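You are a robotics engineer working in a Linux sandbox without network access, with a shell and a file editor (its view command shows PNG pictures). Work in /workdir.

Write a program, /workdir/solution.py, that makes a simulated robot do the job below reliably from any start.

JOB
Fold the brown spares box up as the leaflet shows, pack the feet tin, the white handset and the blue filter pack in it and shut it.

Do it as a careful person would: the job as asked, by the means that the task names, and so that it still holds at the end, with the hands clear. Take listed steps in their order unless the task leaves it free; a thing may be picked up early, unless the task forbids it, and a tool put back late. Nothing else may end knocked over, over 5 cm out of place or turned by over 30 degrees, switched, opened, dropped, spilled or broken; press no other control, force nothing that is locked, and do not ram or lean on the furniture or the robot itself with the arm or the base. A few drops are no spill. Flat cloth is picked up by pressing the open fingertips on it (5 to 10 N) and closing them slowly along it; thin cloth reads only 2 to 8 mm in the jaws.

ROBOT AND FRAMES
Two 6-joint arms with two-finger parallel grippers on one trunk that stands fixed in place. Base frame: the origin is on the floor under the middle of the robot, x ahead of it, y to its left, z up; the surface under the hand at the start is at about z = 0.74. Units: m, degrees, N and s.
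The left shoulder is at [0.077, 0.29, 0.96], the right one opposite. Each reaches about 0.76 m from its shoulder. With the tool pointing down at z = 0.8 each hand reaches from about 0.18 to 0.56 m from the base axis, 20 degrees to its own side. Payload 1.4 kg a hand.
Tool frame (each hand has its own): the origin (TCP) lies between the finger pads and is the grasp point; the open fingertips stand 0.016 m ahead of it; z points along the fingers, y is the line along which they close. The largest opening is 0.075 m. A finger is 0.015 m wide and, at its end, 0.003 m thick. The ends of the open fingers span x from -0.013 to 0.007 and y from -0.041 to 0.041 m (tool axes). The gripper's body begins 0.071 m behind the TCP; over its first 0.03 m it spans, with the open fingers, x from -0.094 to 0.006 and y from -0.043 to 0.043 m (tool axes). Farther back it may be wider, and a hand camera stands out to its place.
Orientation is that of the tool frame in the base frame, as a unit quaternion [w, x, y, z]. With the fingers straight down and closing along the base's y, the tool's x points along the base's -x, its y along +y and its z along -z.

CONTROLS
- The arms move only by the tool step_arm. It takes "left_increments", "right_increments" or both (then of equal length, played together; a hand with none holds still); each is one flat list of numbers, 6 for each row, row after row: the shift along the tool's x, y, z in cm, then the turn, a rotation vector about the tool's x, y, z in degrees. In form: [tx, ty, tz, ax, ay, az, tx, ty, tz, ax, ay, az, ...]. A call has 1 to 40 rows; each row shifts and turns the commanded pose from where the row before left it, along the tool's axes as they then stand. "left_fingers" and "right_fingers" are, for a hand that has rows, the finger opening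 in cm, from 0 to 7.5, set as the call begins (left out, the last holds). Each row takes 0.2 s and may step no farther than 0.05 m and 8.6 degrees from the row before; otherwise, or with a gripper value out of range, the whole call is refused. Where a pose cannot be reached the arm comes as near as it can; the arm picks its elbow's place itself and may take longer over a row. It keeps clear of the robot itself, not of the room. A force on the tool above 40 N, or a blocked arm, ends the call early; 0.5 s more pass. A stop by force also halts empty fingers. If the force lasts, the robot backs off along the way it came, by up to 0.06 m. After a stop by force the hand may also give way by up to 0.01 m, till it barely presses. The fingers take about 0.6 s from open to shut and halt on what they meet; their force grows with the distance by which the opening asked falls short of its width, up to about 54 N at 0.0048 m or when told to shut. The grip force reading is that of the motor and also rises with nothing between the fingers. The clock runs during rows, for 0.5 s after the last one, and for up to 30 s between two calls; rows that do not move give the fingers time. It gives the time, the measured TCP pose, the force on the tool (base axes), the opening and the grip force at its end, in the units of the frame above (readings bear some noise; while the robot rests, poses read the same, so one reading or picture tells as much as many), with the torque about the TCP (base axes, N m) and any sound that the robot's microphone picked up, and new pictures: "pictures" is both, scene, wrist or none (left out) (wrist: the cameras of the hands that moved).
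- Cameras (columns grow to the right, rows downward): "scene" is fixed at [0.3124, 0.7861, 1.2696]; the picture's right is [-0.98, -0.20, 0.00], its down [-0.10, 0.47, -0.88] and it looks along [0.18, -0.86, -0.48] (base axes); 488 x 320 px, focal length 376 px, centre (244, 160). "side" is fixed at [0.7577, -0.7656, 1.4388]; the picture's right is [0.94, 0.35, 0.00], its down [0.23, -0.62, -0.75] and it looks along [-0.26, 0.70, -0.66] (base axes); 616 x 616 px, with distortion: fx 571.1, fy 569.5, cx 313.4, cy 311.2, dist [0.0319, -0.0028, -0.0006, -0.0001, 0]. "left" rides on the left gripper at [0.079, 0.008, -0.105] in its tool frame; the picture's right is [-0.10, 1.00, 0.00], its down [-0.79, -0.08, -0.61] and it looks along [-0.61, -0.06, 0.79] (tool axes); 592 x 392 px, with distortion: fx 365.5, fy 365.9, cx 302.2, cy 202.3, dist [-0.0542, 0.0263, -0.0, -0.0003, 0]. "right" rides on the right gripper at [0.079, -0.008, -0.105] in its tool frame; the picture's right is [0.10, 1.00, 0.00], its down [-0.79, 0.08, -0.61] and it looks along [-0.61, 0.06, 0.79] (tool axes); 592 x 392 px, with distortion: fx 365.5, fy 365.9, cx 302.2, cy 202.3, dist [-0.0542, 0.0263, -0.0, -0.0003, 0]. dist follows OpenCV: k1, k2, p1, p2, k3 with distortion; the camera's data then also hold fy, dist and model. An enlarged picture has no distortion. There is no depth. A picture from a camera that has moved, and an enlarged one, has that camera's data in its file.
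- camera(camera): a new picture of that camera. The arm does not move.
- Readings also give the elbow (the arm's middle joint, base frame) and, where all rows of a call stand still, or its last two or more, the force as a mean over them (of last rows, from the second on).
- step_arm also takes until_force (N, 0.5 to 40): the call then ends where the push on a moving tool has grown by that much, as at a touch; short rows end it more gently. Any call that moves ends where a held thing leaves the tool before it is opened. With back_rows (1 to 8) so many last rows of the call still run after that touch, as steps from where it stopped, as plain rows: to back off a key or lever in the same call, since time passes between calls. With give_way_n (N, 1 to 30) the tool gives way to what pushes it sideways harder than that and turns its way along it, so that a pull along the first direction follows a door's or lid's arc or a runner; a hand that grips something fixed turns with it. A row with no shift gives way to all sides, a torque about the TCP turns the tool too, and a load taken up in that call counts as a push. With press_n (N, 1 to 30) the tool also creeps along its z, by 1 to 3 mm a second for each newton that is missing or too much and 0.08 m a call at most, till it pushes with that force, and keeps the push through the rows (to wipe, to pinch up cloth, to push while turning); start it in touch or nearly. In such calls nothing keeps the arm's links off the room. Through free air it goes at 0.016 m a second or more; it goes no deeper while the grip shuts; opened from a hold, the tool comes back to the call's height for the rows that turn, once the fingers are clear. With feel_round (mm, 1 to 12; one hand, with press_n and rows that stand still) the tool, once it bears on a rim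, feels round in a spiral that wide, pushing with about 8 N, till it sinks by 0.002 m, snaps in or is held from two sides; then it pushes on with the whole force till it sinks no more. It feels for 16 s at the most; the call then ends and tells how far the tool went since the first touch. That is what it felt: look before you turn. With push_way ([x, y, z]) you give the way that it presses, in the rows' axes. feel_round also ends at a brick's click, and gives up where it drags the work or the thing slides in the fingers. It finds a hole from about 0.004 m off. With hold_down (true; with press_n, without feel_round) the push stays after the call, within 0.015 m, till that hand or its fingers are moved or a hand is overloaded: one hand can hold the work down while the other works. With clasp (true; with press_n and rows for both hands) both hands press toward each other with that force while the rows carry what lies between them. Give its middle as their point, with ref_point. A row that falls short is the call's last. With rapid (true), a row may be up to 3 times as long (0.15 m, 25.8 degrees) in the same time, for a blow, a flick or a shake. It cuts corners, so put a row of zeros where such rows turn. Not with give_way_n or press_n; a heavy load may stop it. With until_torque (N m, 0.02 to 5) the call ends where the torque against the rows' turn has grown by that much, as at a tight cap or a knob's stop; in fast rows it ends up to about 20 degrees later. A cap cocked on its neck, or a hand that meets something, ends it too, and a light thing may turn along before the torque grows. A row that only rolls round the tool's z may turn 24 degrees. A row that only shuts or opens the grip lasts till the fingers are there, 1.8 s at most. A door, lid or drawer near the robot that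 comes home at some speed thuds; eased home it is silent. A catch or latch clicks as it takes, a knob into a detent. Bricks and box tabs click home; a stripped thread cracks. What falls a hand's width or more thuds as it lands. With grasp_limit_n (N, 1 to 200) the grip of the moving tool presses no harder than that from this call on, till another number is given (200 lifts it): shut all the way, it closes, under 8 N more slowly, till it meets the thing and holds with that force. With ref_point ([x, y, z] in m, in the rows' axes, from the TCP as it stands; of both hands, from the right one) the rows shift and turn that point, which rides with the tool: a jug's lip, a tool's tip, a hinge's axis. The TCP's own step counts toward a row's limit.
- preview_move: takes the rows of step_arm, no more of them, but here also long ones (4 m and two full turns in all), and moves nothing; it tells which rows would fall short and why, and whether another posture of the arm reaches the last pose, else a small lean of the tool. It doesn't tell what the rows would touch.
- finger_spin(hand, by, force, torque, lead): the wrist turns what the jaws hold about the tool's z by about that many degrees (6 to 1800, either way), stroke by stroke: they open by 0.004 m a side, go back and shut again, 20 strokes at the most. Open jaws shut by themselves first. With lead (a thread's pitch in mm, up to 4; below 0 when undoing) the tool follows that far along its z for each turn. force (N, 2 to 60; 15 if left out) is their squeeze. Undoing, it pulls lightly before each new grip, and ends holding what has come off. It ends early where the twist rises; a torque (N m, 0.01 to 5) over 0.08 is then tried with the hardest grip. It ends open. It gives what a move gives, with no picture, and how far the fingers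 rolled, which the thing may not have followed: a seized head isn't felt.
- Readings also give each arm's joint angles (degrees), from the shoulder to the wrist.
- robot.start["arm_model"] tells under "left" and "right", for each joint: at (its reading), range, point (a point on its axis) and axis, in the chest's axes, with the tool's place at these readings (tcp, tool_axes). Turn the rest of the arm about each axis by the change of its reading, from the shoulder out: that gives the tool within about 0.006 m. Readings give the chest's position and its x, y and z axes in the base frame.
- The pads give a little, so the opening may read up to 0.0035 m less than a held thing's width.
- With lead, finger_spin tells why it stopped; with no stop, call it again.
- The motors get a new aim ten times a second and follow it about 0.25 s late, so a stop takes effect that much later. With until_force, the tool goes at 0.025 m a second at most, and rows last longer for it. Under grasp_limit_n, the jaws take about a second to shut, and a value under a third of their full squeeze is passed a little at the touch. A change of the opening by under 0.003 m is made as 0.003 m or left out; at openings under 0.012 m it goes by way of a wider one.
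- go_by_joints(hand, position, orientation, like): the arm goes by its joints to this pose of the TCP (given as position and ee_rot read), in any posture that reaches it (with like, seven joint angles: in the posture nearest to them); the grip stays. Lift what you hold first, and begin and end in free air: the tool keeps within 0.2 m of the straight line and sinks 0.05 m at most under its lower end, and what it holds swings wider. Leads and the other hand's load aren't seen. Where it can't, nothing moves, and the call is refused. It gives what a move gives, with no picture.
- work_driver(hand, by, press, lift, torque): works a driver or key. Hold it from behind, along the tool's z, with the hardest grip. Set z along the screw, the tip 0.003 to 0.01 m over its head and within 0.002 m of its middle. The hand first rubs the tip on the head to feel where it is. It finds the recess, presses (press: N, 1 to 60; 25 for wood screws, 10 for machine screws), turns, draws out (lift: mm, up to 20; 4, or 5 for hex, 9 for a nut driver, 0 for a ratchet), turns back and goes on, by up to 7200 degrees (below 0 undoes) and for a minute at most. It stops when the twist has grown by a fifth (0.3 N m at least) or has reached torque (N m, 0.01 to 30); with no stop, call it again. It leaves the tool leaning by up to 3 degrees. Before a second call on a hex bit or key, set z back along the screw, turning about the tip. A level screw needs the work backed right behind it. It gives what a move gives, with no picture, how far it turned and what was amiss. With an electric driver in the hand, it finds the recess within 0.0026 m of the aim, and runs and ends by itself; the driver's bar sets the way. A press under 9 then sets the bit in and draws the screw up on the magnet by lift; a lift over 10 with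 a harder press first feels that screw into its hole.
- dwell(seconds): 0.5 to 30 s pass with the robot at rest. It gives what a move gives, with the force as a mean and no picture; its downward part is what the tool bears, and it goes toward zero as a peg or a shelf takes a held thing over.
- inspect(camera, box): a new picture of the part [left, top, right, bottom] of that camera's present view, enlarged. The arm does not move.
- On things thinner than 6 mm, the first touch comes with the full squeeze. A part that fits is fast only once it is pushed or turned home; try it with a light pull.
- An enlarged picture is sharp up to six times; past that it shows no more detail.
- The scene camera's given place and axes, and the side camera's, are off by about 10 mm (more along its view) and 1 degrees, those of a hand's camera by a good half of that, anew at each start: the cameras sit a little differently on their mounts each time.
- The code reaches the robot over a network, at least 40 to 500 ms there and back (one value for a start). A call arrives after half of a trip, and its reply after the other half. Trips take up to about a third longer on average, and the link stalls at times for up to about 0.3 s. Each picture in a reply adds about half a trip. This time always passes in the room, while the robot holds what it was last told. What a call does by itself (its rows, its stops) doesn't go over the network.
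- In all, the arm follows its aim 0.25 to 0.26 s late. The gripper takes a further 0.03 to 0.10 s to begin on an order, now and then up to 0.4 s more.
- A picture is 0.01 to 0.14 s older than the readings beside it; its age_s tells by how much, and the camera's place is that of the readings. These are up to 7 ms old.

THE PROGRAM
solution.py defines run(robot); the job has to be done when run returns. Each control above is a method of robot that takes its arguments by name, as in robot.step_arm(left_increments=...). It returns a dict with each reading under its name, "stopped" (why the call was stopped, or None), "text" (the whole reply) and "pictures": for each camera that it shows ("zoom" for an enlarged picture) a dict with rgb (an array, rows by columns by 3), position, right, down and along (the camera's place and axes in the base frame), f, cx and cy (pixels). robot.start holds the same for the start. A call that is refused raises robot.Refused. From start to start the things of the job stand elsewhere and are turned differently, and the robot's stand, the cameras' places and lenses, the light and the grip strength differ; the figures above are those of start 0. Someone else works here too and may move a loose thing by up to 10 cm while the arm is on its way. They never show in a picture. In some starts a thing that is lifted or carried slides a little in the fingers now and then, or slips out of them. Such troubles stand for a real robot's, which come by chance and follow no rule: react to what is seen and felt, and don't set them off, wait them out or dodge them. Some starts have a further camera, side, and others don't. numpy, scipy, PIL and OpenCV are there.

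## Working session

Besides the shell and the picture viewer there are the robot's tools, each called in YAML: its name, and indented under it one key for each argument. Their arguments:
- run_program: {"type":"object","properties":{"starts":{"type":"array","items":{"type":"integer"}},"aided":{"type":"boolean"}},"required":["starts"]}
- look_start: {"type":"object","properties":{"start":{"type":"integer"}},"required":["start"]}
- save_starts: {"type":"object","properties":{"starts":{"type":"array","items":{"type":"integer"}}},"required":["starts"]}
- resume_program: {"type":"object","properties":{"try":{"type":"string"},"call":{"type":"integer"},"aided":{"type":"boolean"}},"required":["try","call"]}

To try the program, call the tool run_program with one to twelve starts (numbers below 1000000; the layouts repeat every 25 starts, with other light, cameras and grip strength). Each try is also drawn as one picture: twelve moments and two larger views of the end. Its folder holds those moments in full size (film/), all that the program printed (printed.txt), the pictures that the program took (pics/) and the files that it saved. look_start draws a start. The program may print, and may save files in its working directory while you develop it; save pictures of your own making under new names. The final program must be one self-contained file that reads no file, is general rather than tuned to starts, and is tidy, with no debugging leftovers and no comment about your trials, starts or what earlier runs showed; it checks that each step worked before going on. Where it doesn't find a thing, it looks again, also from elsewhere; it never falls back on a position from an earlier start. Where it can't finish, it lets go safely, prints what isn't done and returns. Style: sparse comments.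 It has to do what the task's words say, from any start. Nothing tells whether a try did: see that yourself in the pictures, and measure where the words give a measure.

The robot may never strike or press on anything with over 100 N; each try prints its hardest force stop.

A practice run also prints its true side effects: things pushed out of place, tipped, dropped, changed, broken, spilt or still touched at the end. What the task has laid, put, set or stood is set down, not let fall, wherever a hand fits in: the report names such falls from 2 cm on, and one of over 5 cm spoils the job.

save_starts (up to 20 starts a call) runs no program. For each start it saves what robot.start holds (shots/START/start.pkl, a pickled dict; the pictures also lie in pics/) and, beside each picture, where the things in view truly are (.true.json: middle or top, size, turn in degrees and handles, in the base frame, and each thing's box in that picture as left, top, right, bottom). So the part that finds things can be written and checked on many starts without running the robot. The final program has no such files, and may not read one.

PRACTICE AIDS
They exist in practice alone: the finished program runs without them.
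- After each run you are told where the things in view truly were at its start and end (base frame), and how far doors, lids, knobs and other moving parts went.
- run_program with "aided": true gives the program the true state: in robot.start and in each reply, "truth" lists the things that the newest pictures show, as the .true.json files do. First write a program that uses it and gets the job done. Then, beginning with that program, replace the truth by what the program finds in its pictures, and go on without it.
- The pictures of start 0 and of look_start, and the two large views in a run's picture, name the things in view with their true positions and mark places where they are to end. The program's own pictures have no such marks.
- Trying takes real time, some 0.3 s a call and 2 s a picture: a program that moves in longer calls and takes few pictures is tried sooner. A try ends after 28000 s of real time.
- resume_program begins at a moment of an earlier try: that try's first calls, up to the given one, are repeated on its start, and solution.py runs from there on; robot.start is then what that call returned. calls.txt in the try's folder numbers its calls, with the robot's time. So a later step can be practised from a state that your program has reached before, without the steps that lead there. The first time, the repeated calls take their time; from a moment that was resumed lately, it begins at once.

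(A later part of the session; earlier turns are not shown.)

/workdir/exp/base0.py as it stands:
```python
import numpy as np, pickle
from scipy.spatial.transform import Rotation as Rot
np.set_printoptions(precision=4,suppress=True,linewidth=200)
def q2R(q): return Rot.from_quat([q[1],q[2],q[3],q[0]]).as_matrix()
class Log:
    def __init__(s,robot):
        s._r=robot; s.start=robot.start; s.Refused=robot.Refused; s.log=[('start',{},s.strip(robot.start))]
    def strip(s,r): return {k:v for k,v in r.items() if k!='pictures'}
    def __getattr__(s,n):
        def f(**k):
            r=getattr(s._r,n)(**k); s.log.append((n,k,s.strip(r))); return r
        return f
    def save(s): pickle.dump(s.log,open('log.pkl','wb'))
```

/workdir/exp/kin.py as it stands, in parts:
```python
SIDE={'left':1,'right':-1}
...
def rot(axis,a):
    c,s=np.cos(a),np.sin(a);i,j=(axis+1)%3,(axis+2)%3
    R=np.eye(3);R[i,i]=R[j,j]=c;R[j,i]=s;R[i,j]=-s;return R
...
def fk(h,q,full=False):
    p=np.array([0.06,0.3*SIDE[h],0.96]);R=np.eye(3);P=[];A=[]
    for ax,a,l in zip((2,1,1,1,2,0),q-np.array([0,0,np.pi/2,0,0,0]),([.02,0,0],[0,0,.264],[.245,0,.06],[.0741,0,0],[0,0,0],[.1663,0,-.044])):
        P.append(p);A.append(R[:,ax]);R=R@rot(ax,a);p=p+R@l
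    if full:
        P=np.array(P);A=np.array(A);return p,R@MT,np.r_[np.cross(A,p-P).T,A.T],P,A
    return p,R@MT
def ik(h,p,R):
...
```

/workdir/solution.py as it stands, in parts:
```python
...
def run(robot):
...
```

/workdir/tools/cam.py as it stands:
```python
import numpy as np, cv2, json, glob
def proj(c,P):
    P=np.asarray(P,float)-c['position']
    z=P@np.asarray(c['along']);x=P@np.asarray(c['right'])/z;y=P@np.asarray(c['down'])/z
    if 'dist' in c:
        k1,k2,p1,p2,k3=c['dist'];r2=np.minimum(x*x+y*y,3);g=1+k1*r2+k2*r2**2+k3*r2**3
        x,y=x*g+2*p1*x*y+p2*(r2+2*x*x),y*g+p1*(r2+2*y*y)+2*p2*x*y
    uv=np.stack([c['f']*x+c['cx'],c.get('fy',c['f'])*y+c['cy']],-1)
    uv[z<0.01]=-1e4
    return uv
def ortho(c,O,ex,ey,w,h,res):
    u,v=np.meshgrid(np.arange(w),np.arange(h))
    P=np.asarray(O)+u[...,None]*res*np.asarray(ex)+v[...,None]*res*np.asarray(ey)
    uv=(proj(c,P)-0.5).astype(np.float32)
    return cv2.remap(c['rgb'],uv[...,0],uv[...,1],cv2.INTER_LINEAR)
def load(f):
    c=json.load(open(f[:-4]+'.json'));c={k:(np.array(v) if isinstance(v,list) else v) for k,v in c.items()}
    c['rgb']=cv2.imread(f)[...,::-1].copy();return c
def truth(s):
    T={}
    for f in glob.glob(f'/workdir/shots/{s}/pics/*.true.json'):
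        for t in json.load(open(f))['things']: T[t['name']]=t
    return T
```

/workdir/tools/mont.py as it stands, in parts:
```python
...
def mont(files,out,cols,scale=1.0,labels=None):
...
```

```bash
cd /workdir; ls runs/005_start0/pics | grep png | tr '\n' ' '; python3 - <<'E'
import sys,pickle,glob;sys.path.insert(0,'tools')
exec(open('exp/base0.py').read());exec(open('exp/kin.py').read())
np.set_printoptions(precision=2)
for run in('005_start0','005_start7'):
  L=pickle.load(open(f'runs/{run}/log.pkl','rb'))
  for h in SIDE:
    E=[];T=[];D=[];prev=None;PE=[]
    for n,k,r in L:
        if h+'_increments' in k:
            q=ik(h,np.array(r[h+'_position']),q2R(r[h+'_ee_rot']));qc=ik(h,*r['cmd'][h])
            J=fk(h,q,True)[2];tau=J.T@np.r_[r.get(h+'_mean force',r[h+'_force']),r[h+'_ft_torque']]
            E.append(qc-q);T.append(tau);PE.append(r['cmd'][h][0]-r[h+'_position'])
            if run=='005_start0' and h=='left' and prev is not None: print(np.degrees(qc-prev).round(),np.degrees(qc-q),tau,(PE[-1]*1000).round(),r['t'],len(k[h+'_increments'])//6)
            prev=qc
    E=np.array(E);T=np.array(T)
    print(run,h,'err',np.degrees(np.median(abs(E),0)),'mean',np.degrees(E.mean(0)),'kp',-(E*T).sum(0)/(E*E).sum(0))
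from cam import *;from mont import mont
fs=sorted(glob.glob('runs/005_start0/pics/*zoom.png'))
ya=np.radians(-158);ex=np.array([np.cos(ya),np.sin(ya),0]);ey=np.array([-np.sin(ya),np.cos(ya),0])
O=np.array([.451,-.047,.7435])-.2*ey-.15*ex
im=None
for f in fs[::-1]:
    c=load(f);a=ortho(c,O,ey,ex,1834,1000,.0003);c['rgb']=np.full_like(c['rgb'],255);m=ortho(c,O,ey,ex,1834,1000,.0003)==255
    im=a if im is None else np.where(m,a,im)
cv2.imwrite('view/blank.png',im[...,::-1])
E
```

```text
000_left.png 000_right.png 000_scene.png 000_side.png 002_zoom.png 003_zoom.png 004_zoom.png 005_zoom.png 006_zoom.png 007_zoom.png 009_zoom.png 010_left.png 012_left.png 013_left.png 014_left.png 016_left.png 017_left.png 019_left.png 021_left.png 022_left.png 024_left.png 025_left.png 027_left.png 028_left.png 030_left.png 031_left.png 032_left.png 034_left.png 035_left.png 037_left.png 038_left.png 040_left.png 041_left.png 045_right.png 047_right.png 048_right.png 050_right.png 051_right.png 053_right.png 054_right.png 056_right.png 057_right.png 058_right.png 060_right.png 061_right.png 062_right.png 064_right.png 065_right.png 067_right.png 068_right.png 070_right.png 071_right.png 072_right.png 074_right.png 075_right.png [-76.  72. -73.   3.  24.  59.] [-0.35  2.54 -2.77  1.87  0.97  0.99] [ 0.84  0.77  1.17  1.01  0.03 -0.25] [-1.  0. -8.] 11.1 23
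[  3. -18.  18. -16. -27.  -3.] [ 0.52 -2.04  0.82 -1.43 -0.96 -1.1 ] [-0.24 -0.48 -1.2  -1.08 -0.02  0.22] [ 5. -3. 15.] 13.6 8
[ 15. -10.  11.  -3. -12.  -8.] [ 0.05 -2.42  1.28 -1.35 -0.84 -0.91] [-0.08 -0.45 -1.22 -1.05  0.02  0.2 ] [ 1. -4. 15.] 15.8 7
[   1.   28.  -40.   20.    8. -104.] [ 0.55  0.55  1.44 -0.27  0.89 -0.99] [-0.39  0.38  0.77  0.98 -0.14  0.08] [ -0.   8. -12.] 20.5 19
[  0. -25.  52. -28. -20.  95.] [ 0.58 -2.26  0.67 -0.66 -0.78  1.14] [ 0.22 -0.21 -1.1  -0.96  0.1   0.13] [ 7. -1. 16.] 24.8 17
[ -19.    1.  -12.   16.   34. -159.] [-0.41  1.41 -0.75  0.86  0.88 -1.06] [0.09 0.5  1.16 0.93 0.01 0.18] [-2.  1. -9.] 30.4 24
[  4.  -5.  -2.  -6.  -3. 156.] [ 0.6  -2.23  0.92 -1.34 -0.82  1.01] [-0.37 -0.5  -1.24 -1.05 -0.08  0.11] [ 6. -1. 15.] 36.3 25
[ 13.  14. -24.  19. -11. -76.] [ 0.45  0.72 -0.26  0.09 -0.71 -1.  ] [-0.03 -0.49 -0.5  -0.33 -0.04  0.02] [ 1.  1. -4.] 40.3 16
[-12. -11.  28. -24.  -5. -31.] [-0.15 -2.33  1.12 -1.74 -0.85 -1.07] [ 0.17 -0.26 -1.04 -0.92  0.07 -0.07] [ 2. -8. 16.] 42.8 8
[ -5.   6. -14.  19.  17.  43.] [-0.41  1.25 -0.24  1.44  1.01  0.85] [ 0.21  0.11  0.31  0.3   0.02 -0.03] [-5.  6. -8.] 45.9 11
[  8. -18.  25. -22. -24.  51.] [ 0.46 -1.88  0.59 -1.11 -0.95  1.16] [ 0.03 -0.28 -0.88 -0.69  0.02  0.06] [ 5. -2. 13.] 48.9 11
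[ -4. -18.  20. -11.  15. -41.] [-0.4  -1.44  0.65 -1.18  0.91 -0.93] [ 0.23 -0.21 -0.82 -0.61  0.08  0.07] [ 1. -3.  8.] 51.6 9
[ 18.  29. -40.  20. -16.  32.] [ 0.22  1.73 -1.51  1.45 -0.8   0.95] [-0.23  0.66  1.22  0.96 -0.05 -0.15] [-1.  1. -8.] 54.3 9
[-11. -18.  32.  -8.   2. -10.] [-0.27 -1.98  0.75 -1.4   0.8  -1.12] [ 0.28 -0.18 -0.87 -0.69  0.08  0.1 ] [ 3. -3. 10.] 56.7 8
[  6.  15. -20.   9.  -6. -16.] [ 0.33  1.26 -0.86  0.8  -0.8  -1.14] [-0.37  0.4   1.    0.77 -0.03 -0.02] [-1.  0. -5.] 59.0 7
[ -9.  -9.  23. -35.  20.   4.] [-0.39 -1.85  0.51 -1.09  0.86  0.82] [ 0.19 -0.07 -0.92 -0.7   0.05  0.03] [ 4. -4. 14.] 61.5 8
[ -3.  -8.   1.   9.   2. -82.] [-0.46 -1.86  0.94  1.1   0.85 -0.9 ] [ 0.23  0.04 -0.73 -0.64  0.11 -0.08] [-6.  3.  8.] 65.3 15
[  8.  10.  -8.  13. -15.   6.] [ 0.39  1.45 -1.71  1.55 -1.08  1.16] [-0.33  0.42  0.94  0.61 -0.05  0.07] [ 0.  0. -2.] 67.3 6
[  7.  14. -29.  14.  -9. 123.] [ 0.52  1.47 -0.93  1.03 -1.03  1.3 ] [-0.5   0.73  1.38  1.12 -0.15 -0.22] [-0.  3. -8.] 72.2 20
[  -2.    4.  -13.   20.   15. -123.] [-0.24  0.81 -0.17  1.81  0.48 -0.9 ] [ 0.06 -0.24 -0.31 -0.26 -0.02  0.04] [-7.  3. -6.] 77.3 21
[-16. -18.  28. -13.  20.  -5.] [-0.   -2.44  1.61 -1.83  0.74 -0.74] [-0.04 -0.39 -1.04 -0.83 -0.02 -0.12] [ 4. -1. 11.] 79.5 7
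[ -1.  -2.   8. -12.   7.  24.] [-0.49 -2.36  1.56 -2.06  0.83  0.94] [ 0.05 -0.2  -0.95 -0.81 -0.01 -0.13] [ 2. -3. 11.] 81.8 7
[ 32. -19.  17.  14. -17.  25.] [ 0.38 -1.63  0.6   1.05 -1.09  1.42] [ 0.17 -0.08 -0.73 -0.69  0.09 -0.05] [-6.  2.  7.] 84.4 9
[ 42. -15.  13.   2.   0.  42.] [ 0.56 -1.19  0.22  1.19 -0.78  1.36] [-0.04  0.07 -0.27 -0.37 -0.05 -0.06] [-6. -1.  4.] 86.9 9
005_start0 left err [0.4  1.73 0.86 1.19 0.85 1.  ] mean [ 0.1  -0.55  0.13 -0.09 -0.12  0.09] kp [ 24.32  -9.58  40.24 -22.59  -1.27   2.85]
005_start0 right err [0.24 1.44 0.7  1.26 1.03 0.83] mean [-0.02 -0.01 -0.01 -0.18  0.07 -0.26] kp [ 24.67  -7.33  42.39 -16.76   0.71  -0.14]
005_start7 left err [0.39 1.49 1.12 1.34 0.96 1.06] mean [-0.12  0.03 -0.52  0.41  0.04  0.02] kp [  5.5  -11.29  40.83 -17.71   1.11   3.58]
005_start7 right err [0.42 1.49 1.02 0.81 1.04 0.91] mean [-0.14 -0.27 -0.01 -0.14 -0.08 -0.33] kp [  9.38 -10.23  47.47 -24.64   1.45   1.61]
```

View /workdir/view/blank.png

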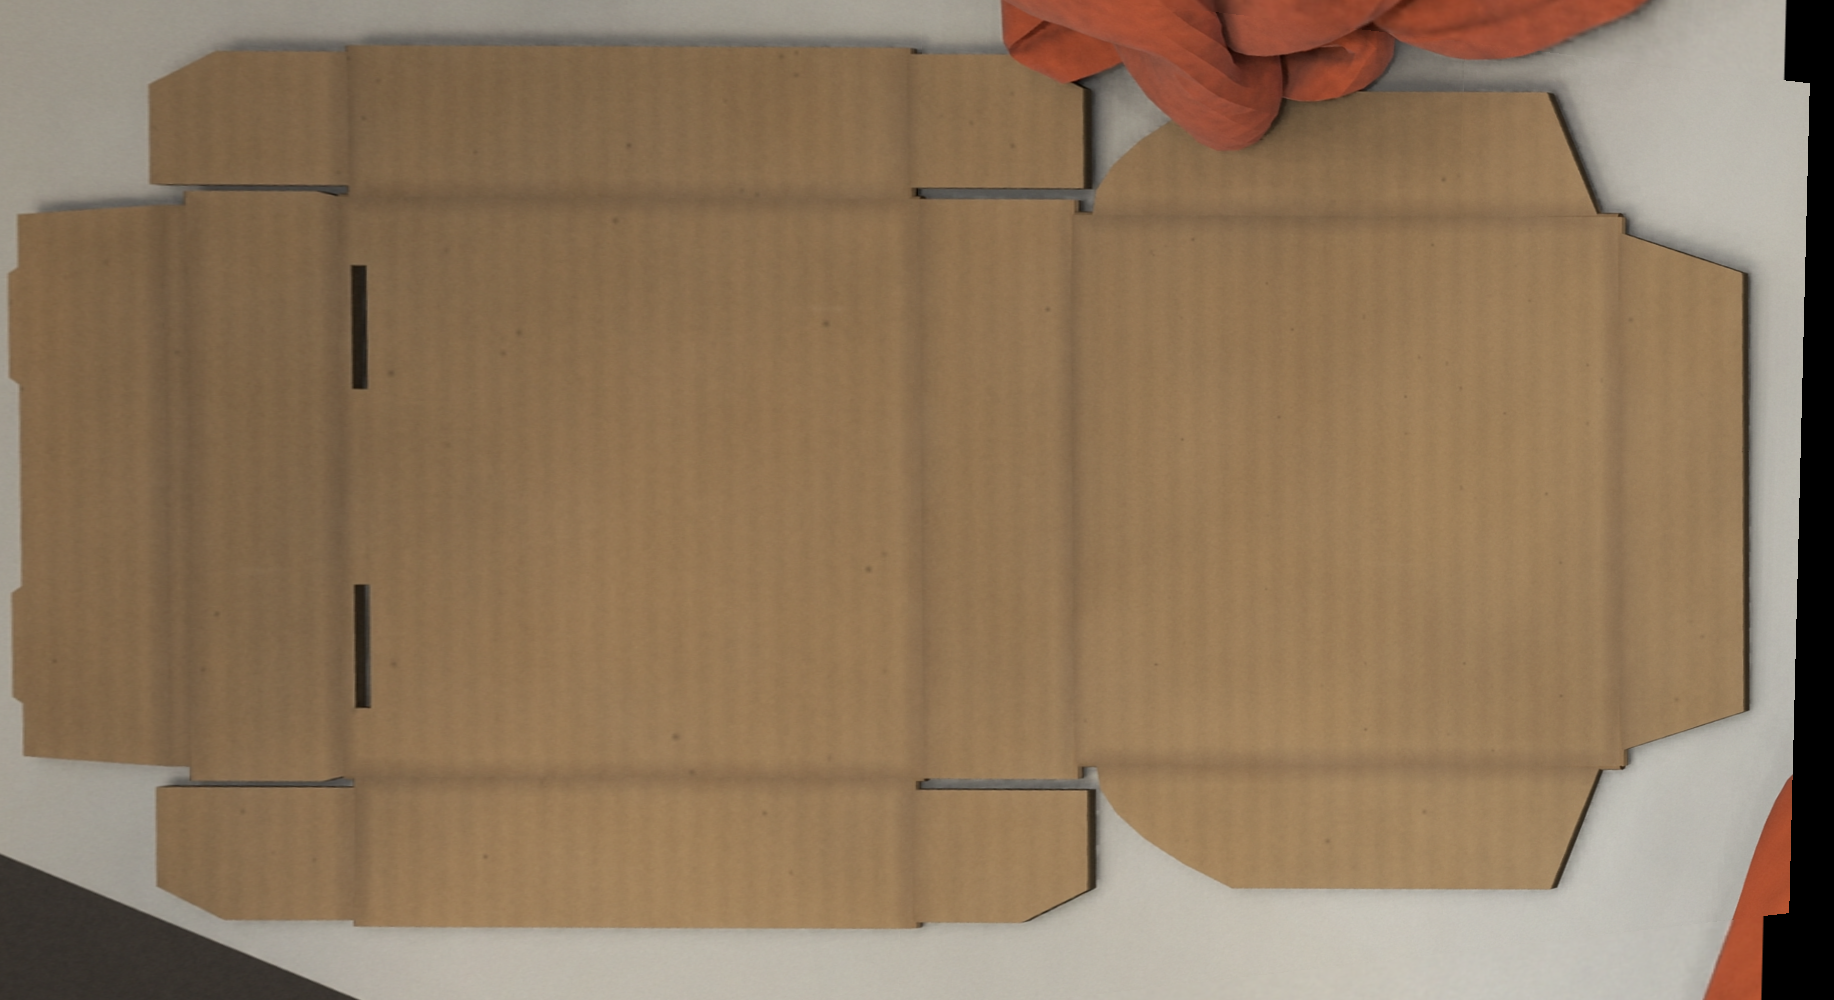

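```bash
cd /workdir
cat > tools/pnp0.py <<'E'
import sys,pickle,glob;sys.path.insert(0,'tools')
exec(open('exp/base0.py').read());exec(open('exp/kin.py').read())
from cam import *;from mont import mont
from scipy.optimize import least_squares
from scipy.spatial import cKDTree
np.set_printoptions(precision=1)
H=np.array([(30,-183.2),(31.5,-186.2),(63.5,-186.2),(65,-183.2),(80.8,-183.2),(84,-132.5),(88,-132.5),(88,-93),(89.9,-85),(89.9,-143.5),(119.6,-143.5),(129.7,-124),(129.7,-84.7),(131.6,-84.7),(131.6,84.7),(129.7,84.7),(129.7,115.7),(119.7,134.8),(86,134.8),(82.8,137.8),(96.3,143),(107,157),(118.7,178),(118.7,273.7),(82.8,287.8),(82.8,294.6),(76.8,295),(65.4,331.4)])/1000
OUT=np.r_[H,H[::-1]*[-1,1]]
S=[];N=[]
for a,b in zip(OUT,np.roll(OUT,-1,0)):
    n=int(np.linalg.norm(b-a)/.0005)+1;S+=list(a+(b-a)*((np.arange(n)+.5)/n)[:,None]);d=(b-a)/np.linalg.norm(b-a);N+=[[d[1],-d[0]]]*n
S=np.array(S);N=np.array(N);tree=cKDTree(S)
def boxpose(tr):
    T={t['name']:t for t in tr};loc={'':(0,0),' lid':(0,213.4),' lid flap':(0,312.8),' back wall':(0,109.2),' front wall':(0,-109.2),' inner wall':(0,-160.6),' wall top':(0,-135),' right side':(109.1,0),' left side':(-109.1,0),' right lid wing':(99.2,216.4),' left lid wing':(-99.2,216.4)}
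    A=np.array([v for k,v in loc.items() if 'brown spares box'+k in T])/1000;Bq=np.array([T['brown spares box'+k]['centre'][:2] for k in loc if 'brown spares box'+k in T])
    a=(A-A.mean(0))@[1,1j];b=(Bq-Bq.mean(0))@[1,1j];y=np.angle((b*a.conj()).sum());R=rot(2,y)
    return np.r_[Bq.mean(0)-R[:2,:2]@A.mean(0),.7428],R
if __name__=='__main__':
 out=[];ims=[]
 for run in('005_start0','005_start7'):
  L=pickle.load(open(f'runs/{run}/log.pkl','rb'));c0,Rb=boxpose(L[0][2]['truth'])
  if run.endswith('0'):c0[2]+=.0007
  for h in SIDE:
    rs=[r for n,k,r in L if h+'_increments' in k and k.get('pictures')]
    for r,f in zip(rs,sorted(glob.glob(f'runs/{run}/pics/*_{h}.png'))[1:]):
        c=load(f);im=cv2.GaussianBlur(c['rgb'],(0,0),.8).astype(float)+1
        rb=np.log(im[...,0]/im[...,2]);rg=np.log(im[...,0]/im[...,1]);v=im.mean(-1)
        t=cv2.threshold((np.clip(rb[(v>70)&(rg<.4)],0,1)*255).astype(np.uint8),0,1,cv2.THRESH_OTSU)[0]/255
        m=((rb>t)&(rg<.45)&(v>55)).astype(np.uint8);m=cv2.morphologyEx(m,cv2.MORPH_OPEN,np.ones((5,5)))
        w=cv2.dilate(cv2.erode(((rb<t)&(v>80)).astype(np.uint8),np.ones((5,5))),np.ones((9,9)))
        cs=[x[:,0] for x in cv2.findContours(m,cv2.RETR_EXTERNAL,cv2.CHAIN_APPROX_NONE)[0] if cv2.contourArea(x)>3000]
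        u=np.concatenate(cs);u=u[w[u[:,1],u[:,0]]>0][::2]
        K=np.array([[c['f'],0,c['cx']-.5],[0,c['fy'],c['cy']-.5],[0,0,1]]);xy=cv2.undistortPoints(u[:,None].astype(float),K,c['dist'])[:,0];D=np.c_[xy,np.ones(len(xy))]
        Rc=np.array([c['right'],c['down'],c['along']]).T;tcp=np.array(r[h+'_position']);Rt=q2R(r[h+'_ee_rot'])
        def res(x):
            dR=Rot.from_rotvec(x[3:]).as_matrix();o=tcp+x[:3]+dR@(c['position']-tcp);d=D@(dR@Rc).T
            s=(c0[2]-o[2])/np.minimum(d[:,2],-.05);P=((o+d*s[:,None]-c0)@Rb)[:,:2];i=tree.query(P)[1];e=P-S[i]
            return np.r_[np.sign((e*N[i]).sum(1))*np.linalg.norm(e,axis=1)/s*365+.5,x[:3]/.05,x[3:]/.3]
        x=np.zeros(6)
        for fs in(20,5,1): o=least_squares(res,x,loss='cauchy',f_scale=fs,x_scale=[.01]*3+[.05]*3,diff_step=None,jac='3-point');x=o.x
        inl=(abs(o.fun)<1.5).mean();q=ik(h,tcp,Rt)
        out.append((run,h,q,x,inl,o.jac.T@o.jac))
        if run.endswith('7'):print(h[0],np.degrees(q).round(),x[:3]*1000,np.degrees(x[3:]),'tool',Rt.T@x[:3]*1000,np.degrees(Rt.T@x[3:]),len(u),round(inl,2))
        ims.append(c['rgb'])
 pickle.dump(out,open('exp/pnp0.pkl','wb'));mont(ims[44::8],'view/a.png',3)
E
python3 tools/pnp0.py
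```

```text
l [-13.  55.  58.  76. -22. -71.] [ 2.8 -3.1 -2.8] [ 2.4  1.8 -2.9] tool [ 0. -4.  3.] [-3.6 -1.2  1.6] 301 0.83
l [-24.  25.  96.  64. -25.  59.] [ 9.7 10.8  1.4] [-0.9 -2.1 -4.3] tool [ 7.8  9.8 -7.5] [-0.4  0.2  4.8] 278 0.95
l [-44.  63.  46.  61.   4. -15.] [ 2.4 13.7  3.7] [ 1.6  1.4 -5.4] tool [ 3.8 13.3 -4.1] [0.2 1.9 5.5] 262 0.93
l [-36.  51.  50.  76.  -5. -10.] [ 2.  11.1 -1. ] [-0.   0.3 -5.9] tool [ 3.1 10.9 -0.3] [0.3 0.8 5.8] 314 0.87
l [-47.  43.  89.  44.   4. -28.] [-3.7 10.9  8.5] [ 2.   2.  -4.3] tool [ 6.2  9.5 -8.9] [-0.9  2.3  4.5] 382 0.49
l [-40.  47.  79.  50.  -0. -40.] [-8.9  9.9  5.8] [ 1.1 -0.  -5.1] tool [ 8.5  9.7 -6.7] [-0.8  0.2  5.1] 185 0.98
l [-40.  40.  90.  52.  13. -61.] [-8.6  4.9  7.2] [ 1.   2.6 -4.3] tool [ 5.   8.6 -7.1] [-1.   1.4  4.9] 284 0.92
l [-40.  48.  62.  71. -11.  76.] [15.1  0.5  4.2] [-0.1 -1.  -5.2] tool [ 6.1 13.1 -6.1] [0.  0.6 5.2] 373 0.86
l [-35.  38.  95.  38.  18. -86.] [-4.   7.2 -4.7] [ 2.3  2.6 -3.9] tool [-1.8  8.3  4.3] [-2.1  0.5  4.8] 250 0.86
l [-18.  31.  94.  55. -26.  13.] [ 0.3 12.6  3.2] [-0.5 -2.  -4.9] tool [ 5.6  8.5 -8.1] [-0.1  0.3  5.3] 364 0.87
l [-37.  35.  81.  57. -10. -71.] [-8.8  8.6  7.9] [-0.2  0.7 -5.5] tool [ 3.8 10.6 -9.3] [-0.9  1.5  5.3] 329 0.86
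l [-27.  33.  88.  57.  -2. -41.] [-12.4  10.5   6.1] [-0.6  0.3 -5.7] tool [ 9.4 13.  -6.6] [0.4 0.7 5.7] 318 0.98
l [-31.  48.  77.  43. -26.  62.] [12.5  8.9  2.6] [ 0.2 -2.4 -4.4] tool [ 7.7 11.3 -7.5] [0.  0.6 5. ] 360 0.69
l [-47.  19. 113.  29.  20.  52.] [19.   1.2 10.7] [ 3.1  4.  -4.8] tool [ 3.4 21.6 -1. ] [3.9 0.2 5.8] 142 1.0
l [-32.  35.  78.  65.  -5. -16.] [-7.2 -3.4 17. ] [ 2.7  1.1 -4.1] tool [  5.8  -6.7 -16.5] [-2.3  2.2  3.9] 414 0.67
l [-33.  22.  97.  56.  -6.  19.] [ 3.8 13.8  6.1] [ 0.8 -0.1 -5. ] tool [ 7.9 11.  -7.6] [-0.1  0.9  5. ] 430 0.86
l [-42.  33.  91.  44.  12.  22.] [-43.5 -18.5  56.3] [14.1 -1.   5. ] tool [ -4.4 -30.4 -66.8] [-7.8 12.8 -0.6] 320 0.52
l [-10.  35. 111.  21. -24. -62.] [ 81.4  27.6 -81.8] [33.8 17.7 20.5] tool [-94.4 -13.   70.7] [-29.9 -22.3 -21.9] 255 0.44
l [ -50.   33.  100.   50.   26. -100.] [-13.4   5.6   1.4] [ 1.3  2.5 -4.6] tool [ 3.4 13.7 -3.6] [-0.5  0.8  5.3] 318 0.94
l [-34.  33.  92.  46.   4.  56.] [13.5 -2.   5.5] [ 1.8  1.8 -5.4] tool [-2.2 14.2 -3.1] [1.9 0.9 5.6] 233 0.8
l [-50.  55.  53.  68.   4.  -3.] [ 2.  11.7  6.3] [ 2.   0.3 -4.6] tool [ 6.6  9.8 -6.3] [-0.8  1.4  4.8] 423 0.86
l [-23.  24. 106.  41.  -5. -71.] [-15.9   4.    5.8] [ 0.2  0.2 -5.8] tool [ 8.  13.1 -8.2] [-0.4  1.1  5.7] 351 0.92
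r [32. 42. 82. 50. -3. 27.] [ 2.1 -3.8  5.5] [-4.5 -1.   3.1] tool [-2.5 -4.  -5.2] [ 4.2 -0.7 -3.6] 284 0.97
r [ 53.  35.  87.  58. -17. -46.] [ 8.9  0.3 10.6] [-4.9 -1.5  3.2] tool [  3.2 -10.7  -8.1] [ 1.4  4.4 -3.9] 325 0.95
r [ 49.  24. 101.  37.   5. -30.] [  7.8 -51.8   1.2] [-0.1 -1.6  4.8] tool [ 47.1 -17.7 -14.7] [ 0.1 -0.7 -5. ] 330 0.5
r [ 41.  34. 102.  31.  -4.  59.] [ 3.2 -5.9  4.4] [-4.6 -0.8  3.2] tool [-5.7 -3.9 -4.2] [ 3.5 -1.6 -4.2] 199 0.96
r [43. 43. 66. 66.  1. 13.] [ 6.8 -7.4  5. ] [-4.2 -2.   3.1] tool [-2.6 -9.6 -5.2] [ 4.3  0.5 -3.4] 332 0.97
r [41. 57. 62. 57.  5. 56.] [ -7.8 -48.1  56.3] [-0.2 11.   6.3] tool [ -2.9 -42.9 -60.8] [ 3.2 11.1 -5.2] 180 0.69
r [39. 43. 84. 52.  4. 20.] [-46.  111.   -8.2] [-20.2 -12.2 -15.4] tool [  9.  118.9  17.6] [22.9 -6.5 15.1] 196 0.66
r [ 52.  45.  78.  50. -17.  -6.] [ 8.1 -5.7  8.4] [-4.2 -1.8  3.3] tool [ -0.3 -12.   -5. ] [ 3.4  1.4 -4.3] 221 1.0
r [ 54.  32.  85.  48. -18.  73.] [ 1.7 -8.4  3.2] [-5.  -2.3  2.8] tool [-5.7 -6.7 -2.4] [ 2.5 -3.3 -4.6] 321 0.97
r [ 48.  42.  66.  68.   2. -64.] [ 5.5 -0.6  8.7] [-4.5 -2.2  3.3] tool [ 2.1 -5.2 -8.6] [ 0.2  4.8 -3.6] 349 0.95
r [43. 36. 81. 59. -1. 23.] [ 3.6 -4.   4.6] [-4.5 -1.4  3.5] tool [-2.3 -4.9 -4.5] [ 4.5  0.3 -3.8] 279 0.97
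r [ 49.  41.  79.  43.  -6. -70.] [ 3.7 -2.7  8.5] [-5.2 -2.2  1.9] tool [ 4.1 -4.5 -7.5] [-0.5  4.7 -3.5] 218 1.0
r [42. 53. 54. 73. -5. 54.] [ 1.  -6.4  4.2] [-4.3 -1.5  4.4] tool [-2.6 -6.2 -3.7] [ 3.6 -2.6 -4.5] 267 0.98
r [ 44.  54.  70.  54.   3. -12.] [ 2.8 36.6 33.7] [-22.6   9.4  -2.9] tool [-33.3  19.8 -31.3] [ 5.  23.8  3.9] 205 0.37
r [32. 55. 56. 66.  2.  7.] [11.2 -2.3  4.3] [-3.5  2.4  3.5] tool [-9.3 -6.7 -4.3] [ 2.1  3.8 -3.4] 251 0.82
r [41. 44. 74. 53. -8. 79.] [ 0.5 -2.9 -1. ] [-5.7 -1.9  2.6] tool [-2.1 -2.1  1.1] [ 2.7 -4.7 -3.6] 275 0.87
r [36. 64. 43. 62. 14.  2.] [ 3.6 -6.3 -1.6] [-3.3 -1.7  3.6] tool [ 0.8 -7.4 -0.3] [ 3.   1.4 -3.9] 256 0.98
r [ 32.  16. 106.  54.  11. -65.] [ 6.6 -2.4  5.3] [-4.1 -0.4  3.3] tool [ 2.  -6.2 -5.9] [-0.8  4.2 -3.2] 359 0.88
r [ 46.  58.  47.  79. -18.  18.] [10.2 -5.5  8.3] [-3.4 -0.7  4.1] tool [ -6.5 -11.9  -4.6] [ 3.2 -0.3 -4.4] 195 0.93
r [ 28.  19. 106.  45.  16. -41.] [ 4.5 -4.9  2.9] [-4.4 -0.7  2.8] tool [ 2.  -5.6 -4.2] [ 1.2  4.2 -3. ] 284 0.9
r [ 58.  35.  86.  50. -16. -77.] [ 8.   1.7 10.8] [-5.1 -1.8  2.8] tool [ 6.4 -9.1 -7.8] [-1.3  4.2 -4.3] 257 0.95
r [ 38.  38. 105.  17.  19.  72.] [-38.4 -10.4   6.5] [-6.6 -4.7 -2.3] tool [ 29.9 -24.2 -12. ] [ 3.1 -7.8 -0.4] 231 0.57
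```

View /workdir/view/a.png

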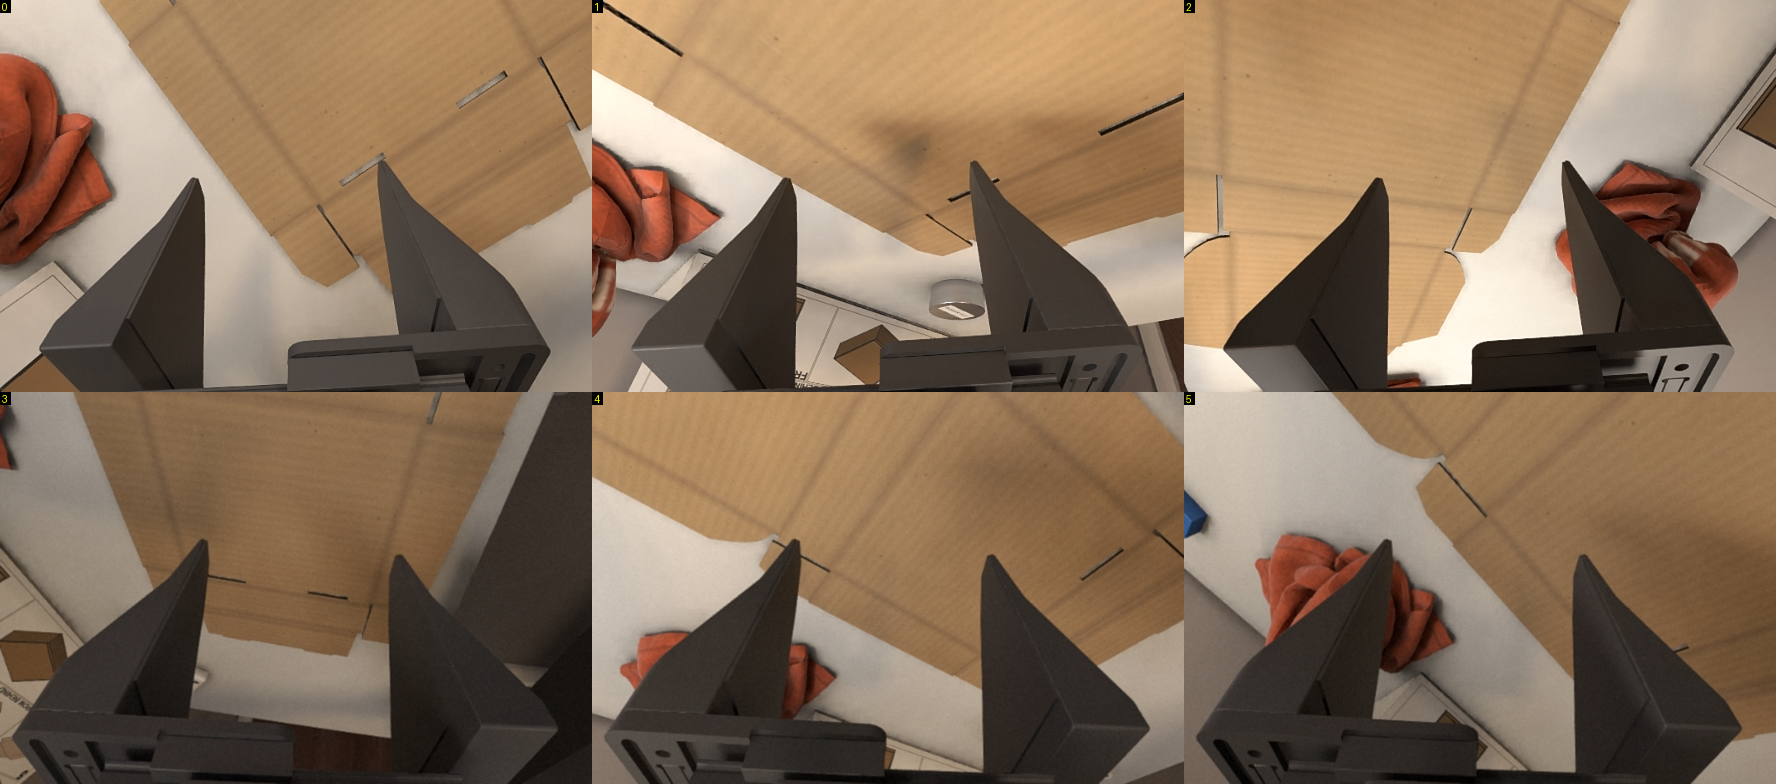

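```bash
cd /workdir; cat > tools/pnp1.py <<'E'
import sys;sys.path.insert(0,'tools')
from pnp0 import *
def edgepts(c):
    im=cv2.GaussianBlur(c['rgb'],(0,0),.8).astype(float)+1
    rb=np.log(im[...,0]/im[...,2]);rg=np.log(im[...,0]/im[...,1]);v=im.mean(-1)
    t=cv2.threshold((np.clip(rb[(v>70)&(rg<.4)],0,1)*255).astype(np.uint8),0,1,cv2.THRESH_OTSU)[0]/255
    m=((rb>t)&(rg<.45)&(v>55)).astype(np.uint8);m=cv2.morphologyEx(m,cv2.MORPH_OPEN,np.ones((5,5)))
    vb=np.median(v[m>0])
    w=cv2.dilate(cv2.erode(((rb<t)&(v>vb*.95)).astype(np.uint8),np.ones((5,5))),np.ones((11,11)))
    cs=[x[:,0] for x in cv2.findContours(m,cv2.RETR_EXTERNAL,cv2.CHAIN_APPROX_NONE)[0] if cv2.contourArea(x)>3000]
    u=np.concatenate(cs);u=u[w[u[:,1],u[:,0]]>0][::4]
    if len(u)<20: return None
    K=np.array([[c['f'],0,c['cx']-.5],[0,c['fy'],c['cy']-.5],[0,0,1]]);xy=cv2.undistortPoints(u[:,None].astype(float),K,c['dist'])[:,0];return np.c_[xy,np.ones(len(xy))]
def grav(h,q):
    p,R,J,P,A=fk(h,q,True);cs=[(P[1]+P[2])/2,(P[2]+P[3])/2,P[4],P[4]+R[:,2]*.06];ms=[1.2,.85,.8,.6];t=np.zeros(6)
    for j,k in((1,0),(2,1),(3,2),(4,3)):
        t[j]=sum(A[j]@np.cross(c-P[j],[0,0,-9.81*m]) for c,m in zip(cs[k:],ms[k:]))
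    return t
for run in('005_start0','005_start7'):
  L=pickle.load(open(f'runs/{run}/log.pkl','rb'));c0,Rb=boxpose(L[0][2]['truth'])
  for h in SIDE:
    rs=[r for n,k,r in L if h+'_increments' in k and k.get('pictures')];V=[]
    for r,f in zip(rs,sorted(glob.glob(f'runs/{run}/pics/*_{h}.png'))[1:]):
        c=load(f);Rc=np.array([c['right'],c['down'],c['along']]).T;tcp=np.array(r[h+'_position']);Rt=q2R(r[h+'_ee_rot']);D=edgepts(c);q=ik(h,tcp,Rt)
        if D is not None:V.append((q,Rt.T@(c['position']-tcp),Rt.T@Rc,D,grav(h,q),np.sign(ik(h,*r['cmd'][h])-q)))
    for name,sig in(('off',[.08]*6+[.006]*3+[.012]*3+[1e-6]*16),('+sag',[.08]*6+[.006]*3+[.012]*3+[.01]*6+[1e-6]*10),('+back',[.08]*6+[.006]*3+[.012]*3+[.01]*12+[1e-6]*4),('+base',[.08]*6+[.006]*3+[.012]*3+[.01]*12+[.02]*4)):
        sig=np.array(sig)
        def res(z,split=False):
            x=z*sig;o_=[]
            for q,pc,Rc,D,g,sg in V:
                p,R=fk(h,q+x[:6]+x[12:18]*g+x[18:24]*sg);o=p+x[24:27]+R@(pc+x[6:9]);d=(D*[1,1,1+x[27]])@(R@Rot.from_rotvec(x[9:12]).as_matrix()@Rc).T
                s=(c0[2]-o[2])/np.minimum(d[:,2],-.05);P=((o+d*s[:,None]-c0)@Rb)[:,:2];i=tree.query(P)[1];e=P-S[i]
                o_.append(np.where(np.linalg.norm(e,axis=1)<.003,(e*N[i]).sum(1),np.sign((e*N[i]).sum(1))*np.linalg.norm(e,axis=1))/s*365)
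            return o_ if split else np.r_[np.concatenate(o_),z*.5]
        if name=='off':
            z=np.zeros(28)
            for fs in(20,5):z=least_squares(res,z,loss='cauchy',f_scale=fs,max_nfev=15).x
        else: z=x/sig
        o=least_squares(res,z,loss='cauchy',f_scale=1,max_nfev=25);x=o.x*sig
        print(run,h,name,round(o.cost),np.median(abs(o.fun)).round(2),'dq',np.degrees(x[:6]),'cam',x[6:9]*1000,np.degrees(x[9:12]),'sag',np.degrees(x[13:17]).round(2).tolist(),'bl',np.degrees(x[18:24]),x[24:]*1000)
E
time python3 tools/pnp1.py
```

```text
005_start0 left off 956 0.67 dq [ 0.   0.5  0.1  0.1  1.2 -2.8] cam [-3.5 -0.6  0.5] [ 0.4 -0.4 -0.2] sag [0.0, -0.0, -0.0, 0.0] bl [-0.1 -0.1 -0.  -0.  -0.  -0. ] [-0.  0. -0. -0.]
005_start0 left +sag 802 0.54 dq [ 0.  -0.8  1.5  0.3  1.1 -3. ] cam [-4.   0.1  4. ] [ 0.4 -0.4  0.1] sag [0.07, -0.24, 0.43, 1.55] bl [-0.1 -0.1  0.  -0.  -0.  -0. ] [ 0.  0. -0. -0.]
005_start0 left +back 684 0.52 dq [ 0.  -0.5  0.9  0.4  1.2 -2.4] cam [-3.6 -1.3  3.7] [ 0.4 -0.5 -0.6] sag [0.05, -0.16, 0.38, 0.99] bl [-0.2 -0.1 -0.1 -0.1 -0.1 -0.1] [ 0.  0. -0. -0.]
005_start0 left +base 566 0.44 dq [-0.4 -0.3  0.2  0.6  1.1  2.7] cam [ -2.7 -13.4   4.3] [ 0.3 -0.5 -6.1] sag [0.04, -0.11, 0.48, 1.3] bl [-0.2 -0.1 -0.1 -0.1 -0.1 -0.1] [2.3 4.3 0.8 3.1]
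005_start0 right off 3661 2.76 dq [  1.2   1.2   0.4  -4.3  -1.5 -57.7] cam [-54.1 116.4  -6. ] [ 1.5 -1.4 60.8] sag [0.01, 0.0, -0.0, 0.0] bl [-0. -0.  0.  0. -0. -0.] [-0. -0.  0.  0.]
005_start0 right +sag 2557 1.51 dq [  1.2  -5.7   3.5  -5.7  -1.5 -29.7] cam [-13.9  68.3   8.1] [ 0.6 -1.2 32.9] sag [0.32, 0.19, 0.36, 5.47] bl [-0. -0.  0.  0.  0.  0.] [-0.  0. -0.  0.]
005_start0 right +back 2324 1.13 dq [  1.3  -4.5   1.3  -5.6  -1.6 -70.8] cam [-83.7 125.6   4.7] [ 1.3 -0.6 74.3] sag [0.26, 0.57, -0.05, 3.44] bl [-0.2 -0.   0.1  0.2 -0.1  0. ] [-0.  0. -0. -0.]
005_start0 right +base 1333 0.61 dq [  0.2   0.6  -1.1  -5.   -1.7 -54.5] cam [-49.8 106.7   8. ] [ 0.7 -0.6 57. ] sag [0.04, 0.05, 0.55, 0.12] bl [-0.2 -0.  -0.  -0.  -0.2 -0.1] [-22.7   1.2   4.3  -3.7]
005_start7 left off 2378 1.29 dq [ 0.5  0.4  0.1 -0.1 -0.6 49. ] cam [-21.3 -86.6 -11.2] [ -0.1   1.  -43.1] sag [-0.0, 0.0, 0.0, -0.0] bl [-0. -0.  0. -0.  0. -0.] [ 0. -0.  0. -0.]
005_start7 left +sag 2101 1.18 dq [ 0.4  1.5 -1.2  0.  -0.4 80.8] cam [ -77.8 -130.   -12.8] [  0.1   0.9 -75.2] sag [-0.06, 0.17, 0.68, -1.38] bl [-0. -0.  0. -0.  0. -0.] [ 0. -0.  0. -0.]
005_start7 left +back 1635 0.84 dq [ 0.4  0.1 -0.8 -0.2 -0.6 51.9] cam [-26.  -92.8 -12.7] [ -0.3   1.  -46.3] sag [0.04, 0.23, 0.3, -1.48] bl [-0.2 -0.1  0.  -0.1 -0.1 -0.1] [ 0. -0.  0. -0.]
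005_start7 left +base 1467 0.75 dq [ 0.1 -2.   1.1 -0.5 -0.7 32.3] cam [ -2.4 -56.4 -11.6] [ -0.5   0.8 -26.9] sag [0.14, 0.16, 0.17, 0.23] bl [-0.1 -0.1  0.  -0.1 -0.1 -0. ] [ 7.1 -1.5 -0.4  0.4]
005_start7 right off 2718 2.09 dq [   1.    -0.1   -1.7    3.3   -4.  -100.2] cam [-129.3  129.3    2.4] [-0.2  0.2 97.3] sag [-0.0, 0.0, 0.0, -0.0] bl [-0. -0.  0. -0. -0. -0.] [0. 0. 0. 0.]
005_start7 right +sag 2122 1.23 dq [  0.8   4.1  -4.6   2.5  -4.  -58.4] cam [-45.4 104.3  -9.5] [-0.2 -0.1 55.5] sag [-0.21, 0.42, -0.35, -6.09] bl [-0. -0.  0. -0. -0. -0.] [0. 0. 0. 0.]
005_start7 right +back 1472 0.9 dq [  0.8   3.3  -3.6   2.5  -4.2 -71.9] cam [-71.3 120.8  -7.7] [ 0.1 -0.3 69. ] sag [-0.12, 0.17, 0.6, -4.29] bl [-0.2 -0.1 -0.  -0.  -0.2 -0.1] [ 0.  0.  0. -0.]
005_start7 right +base 1013 0.59 dq [  1.1  -1.3   0.3   2.   -4.1 -43.9] cam [-23.2  85.5  -5.1] [ 0.1 -0.6 41.5] sag [0.11, 0.09, 0.59, 0.68] bl [-0.2 -0.1 -0.  -0.  -0.2 -0. ] [11.   8.3  0.9  6.8]
real	0m41.665s
user	1m19.063s
sys	0m0.287s
```

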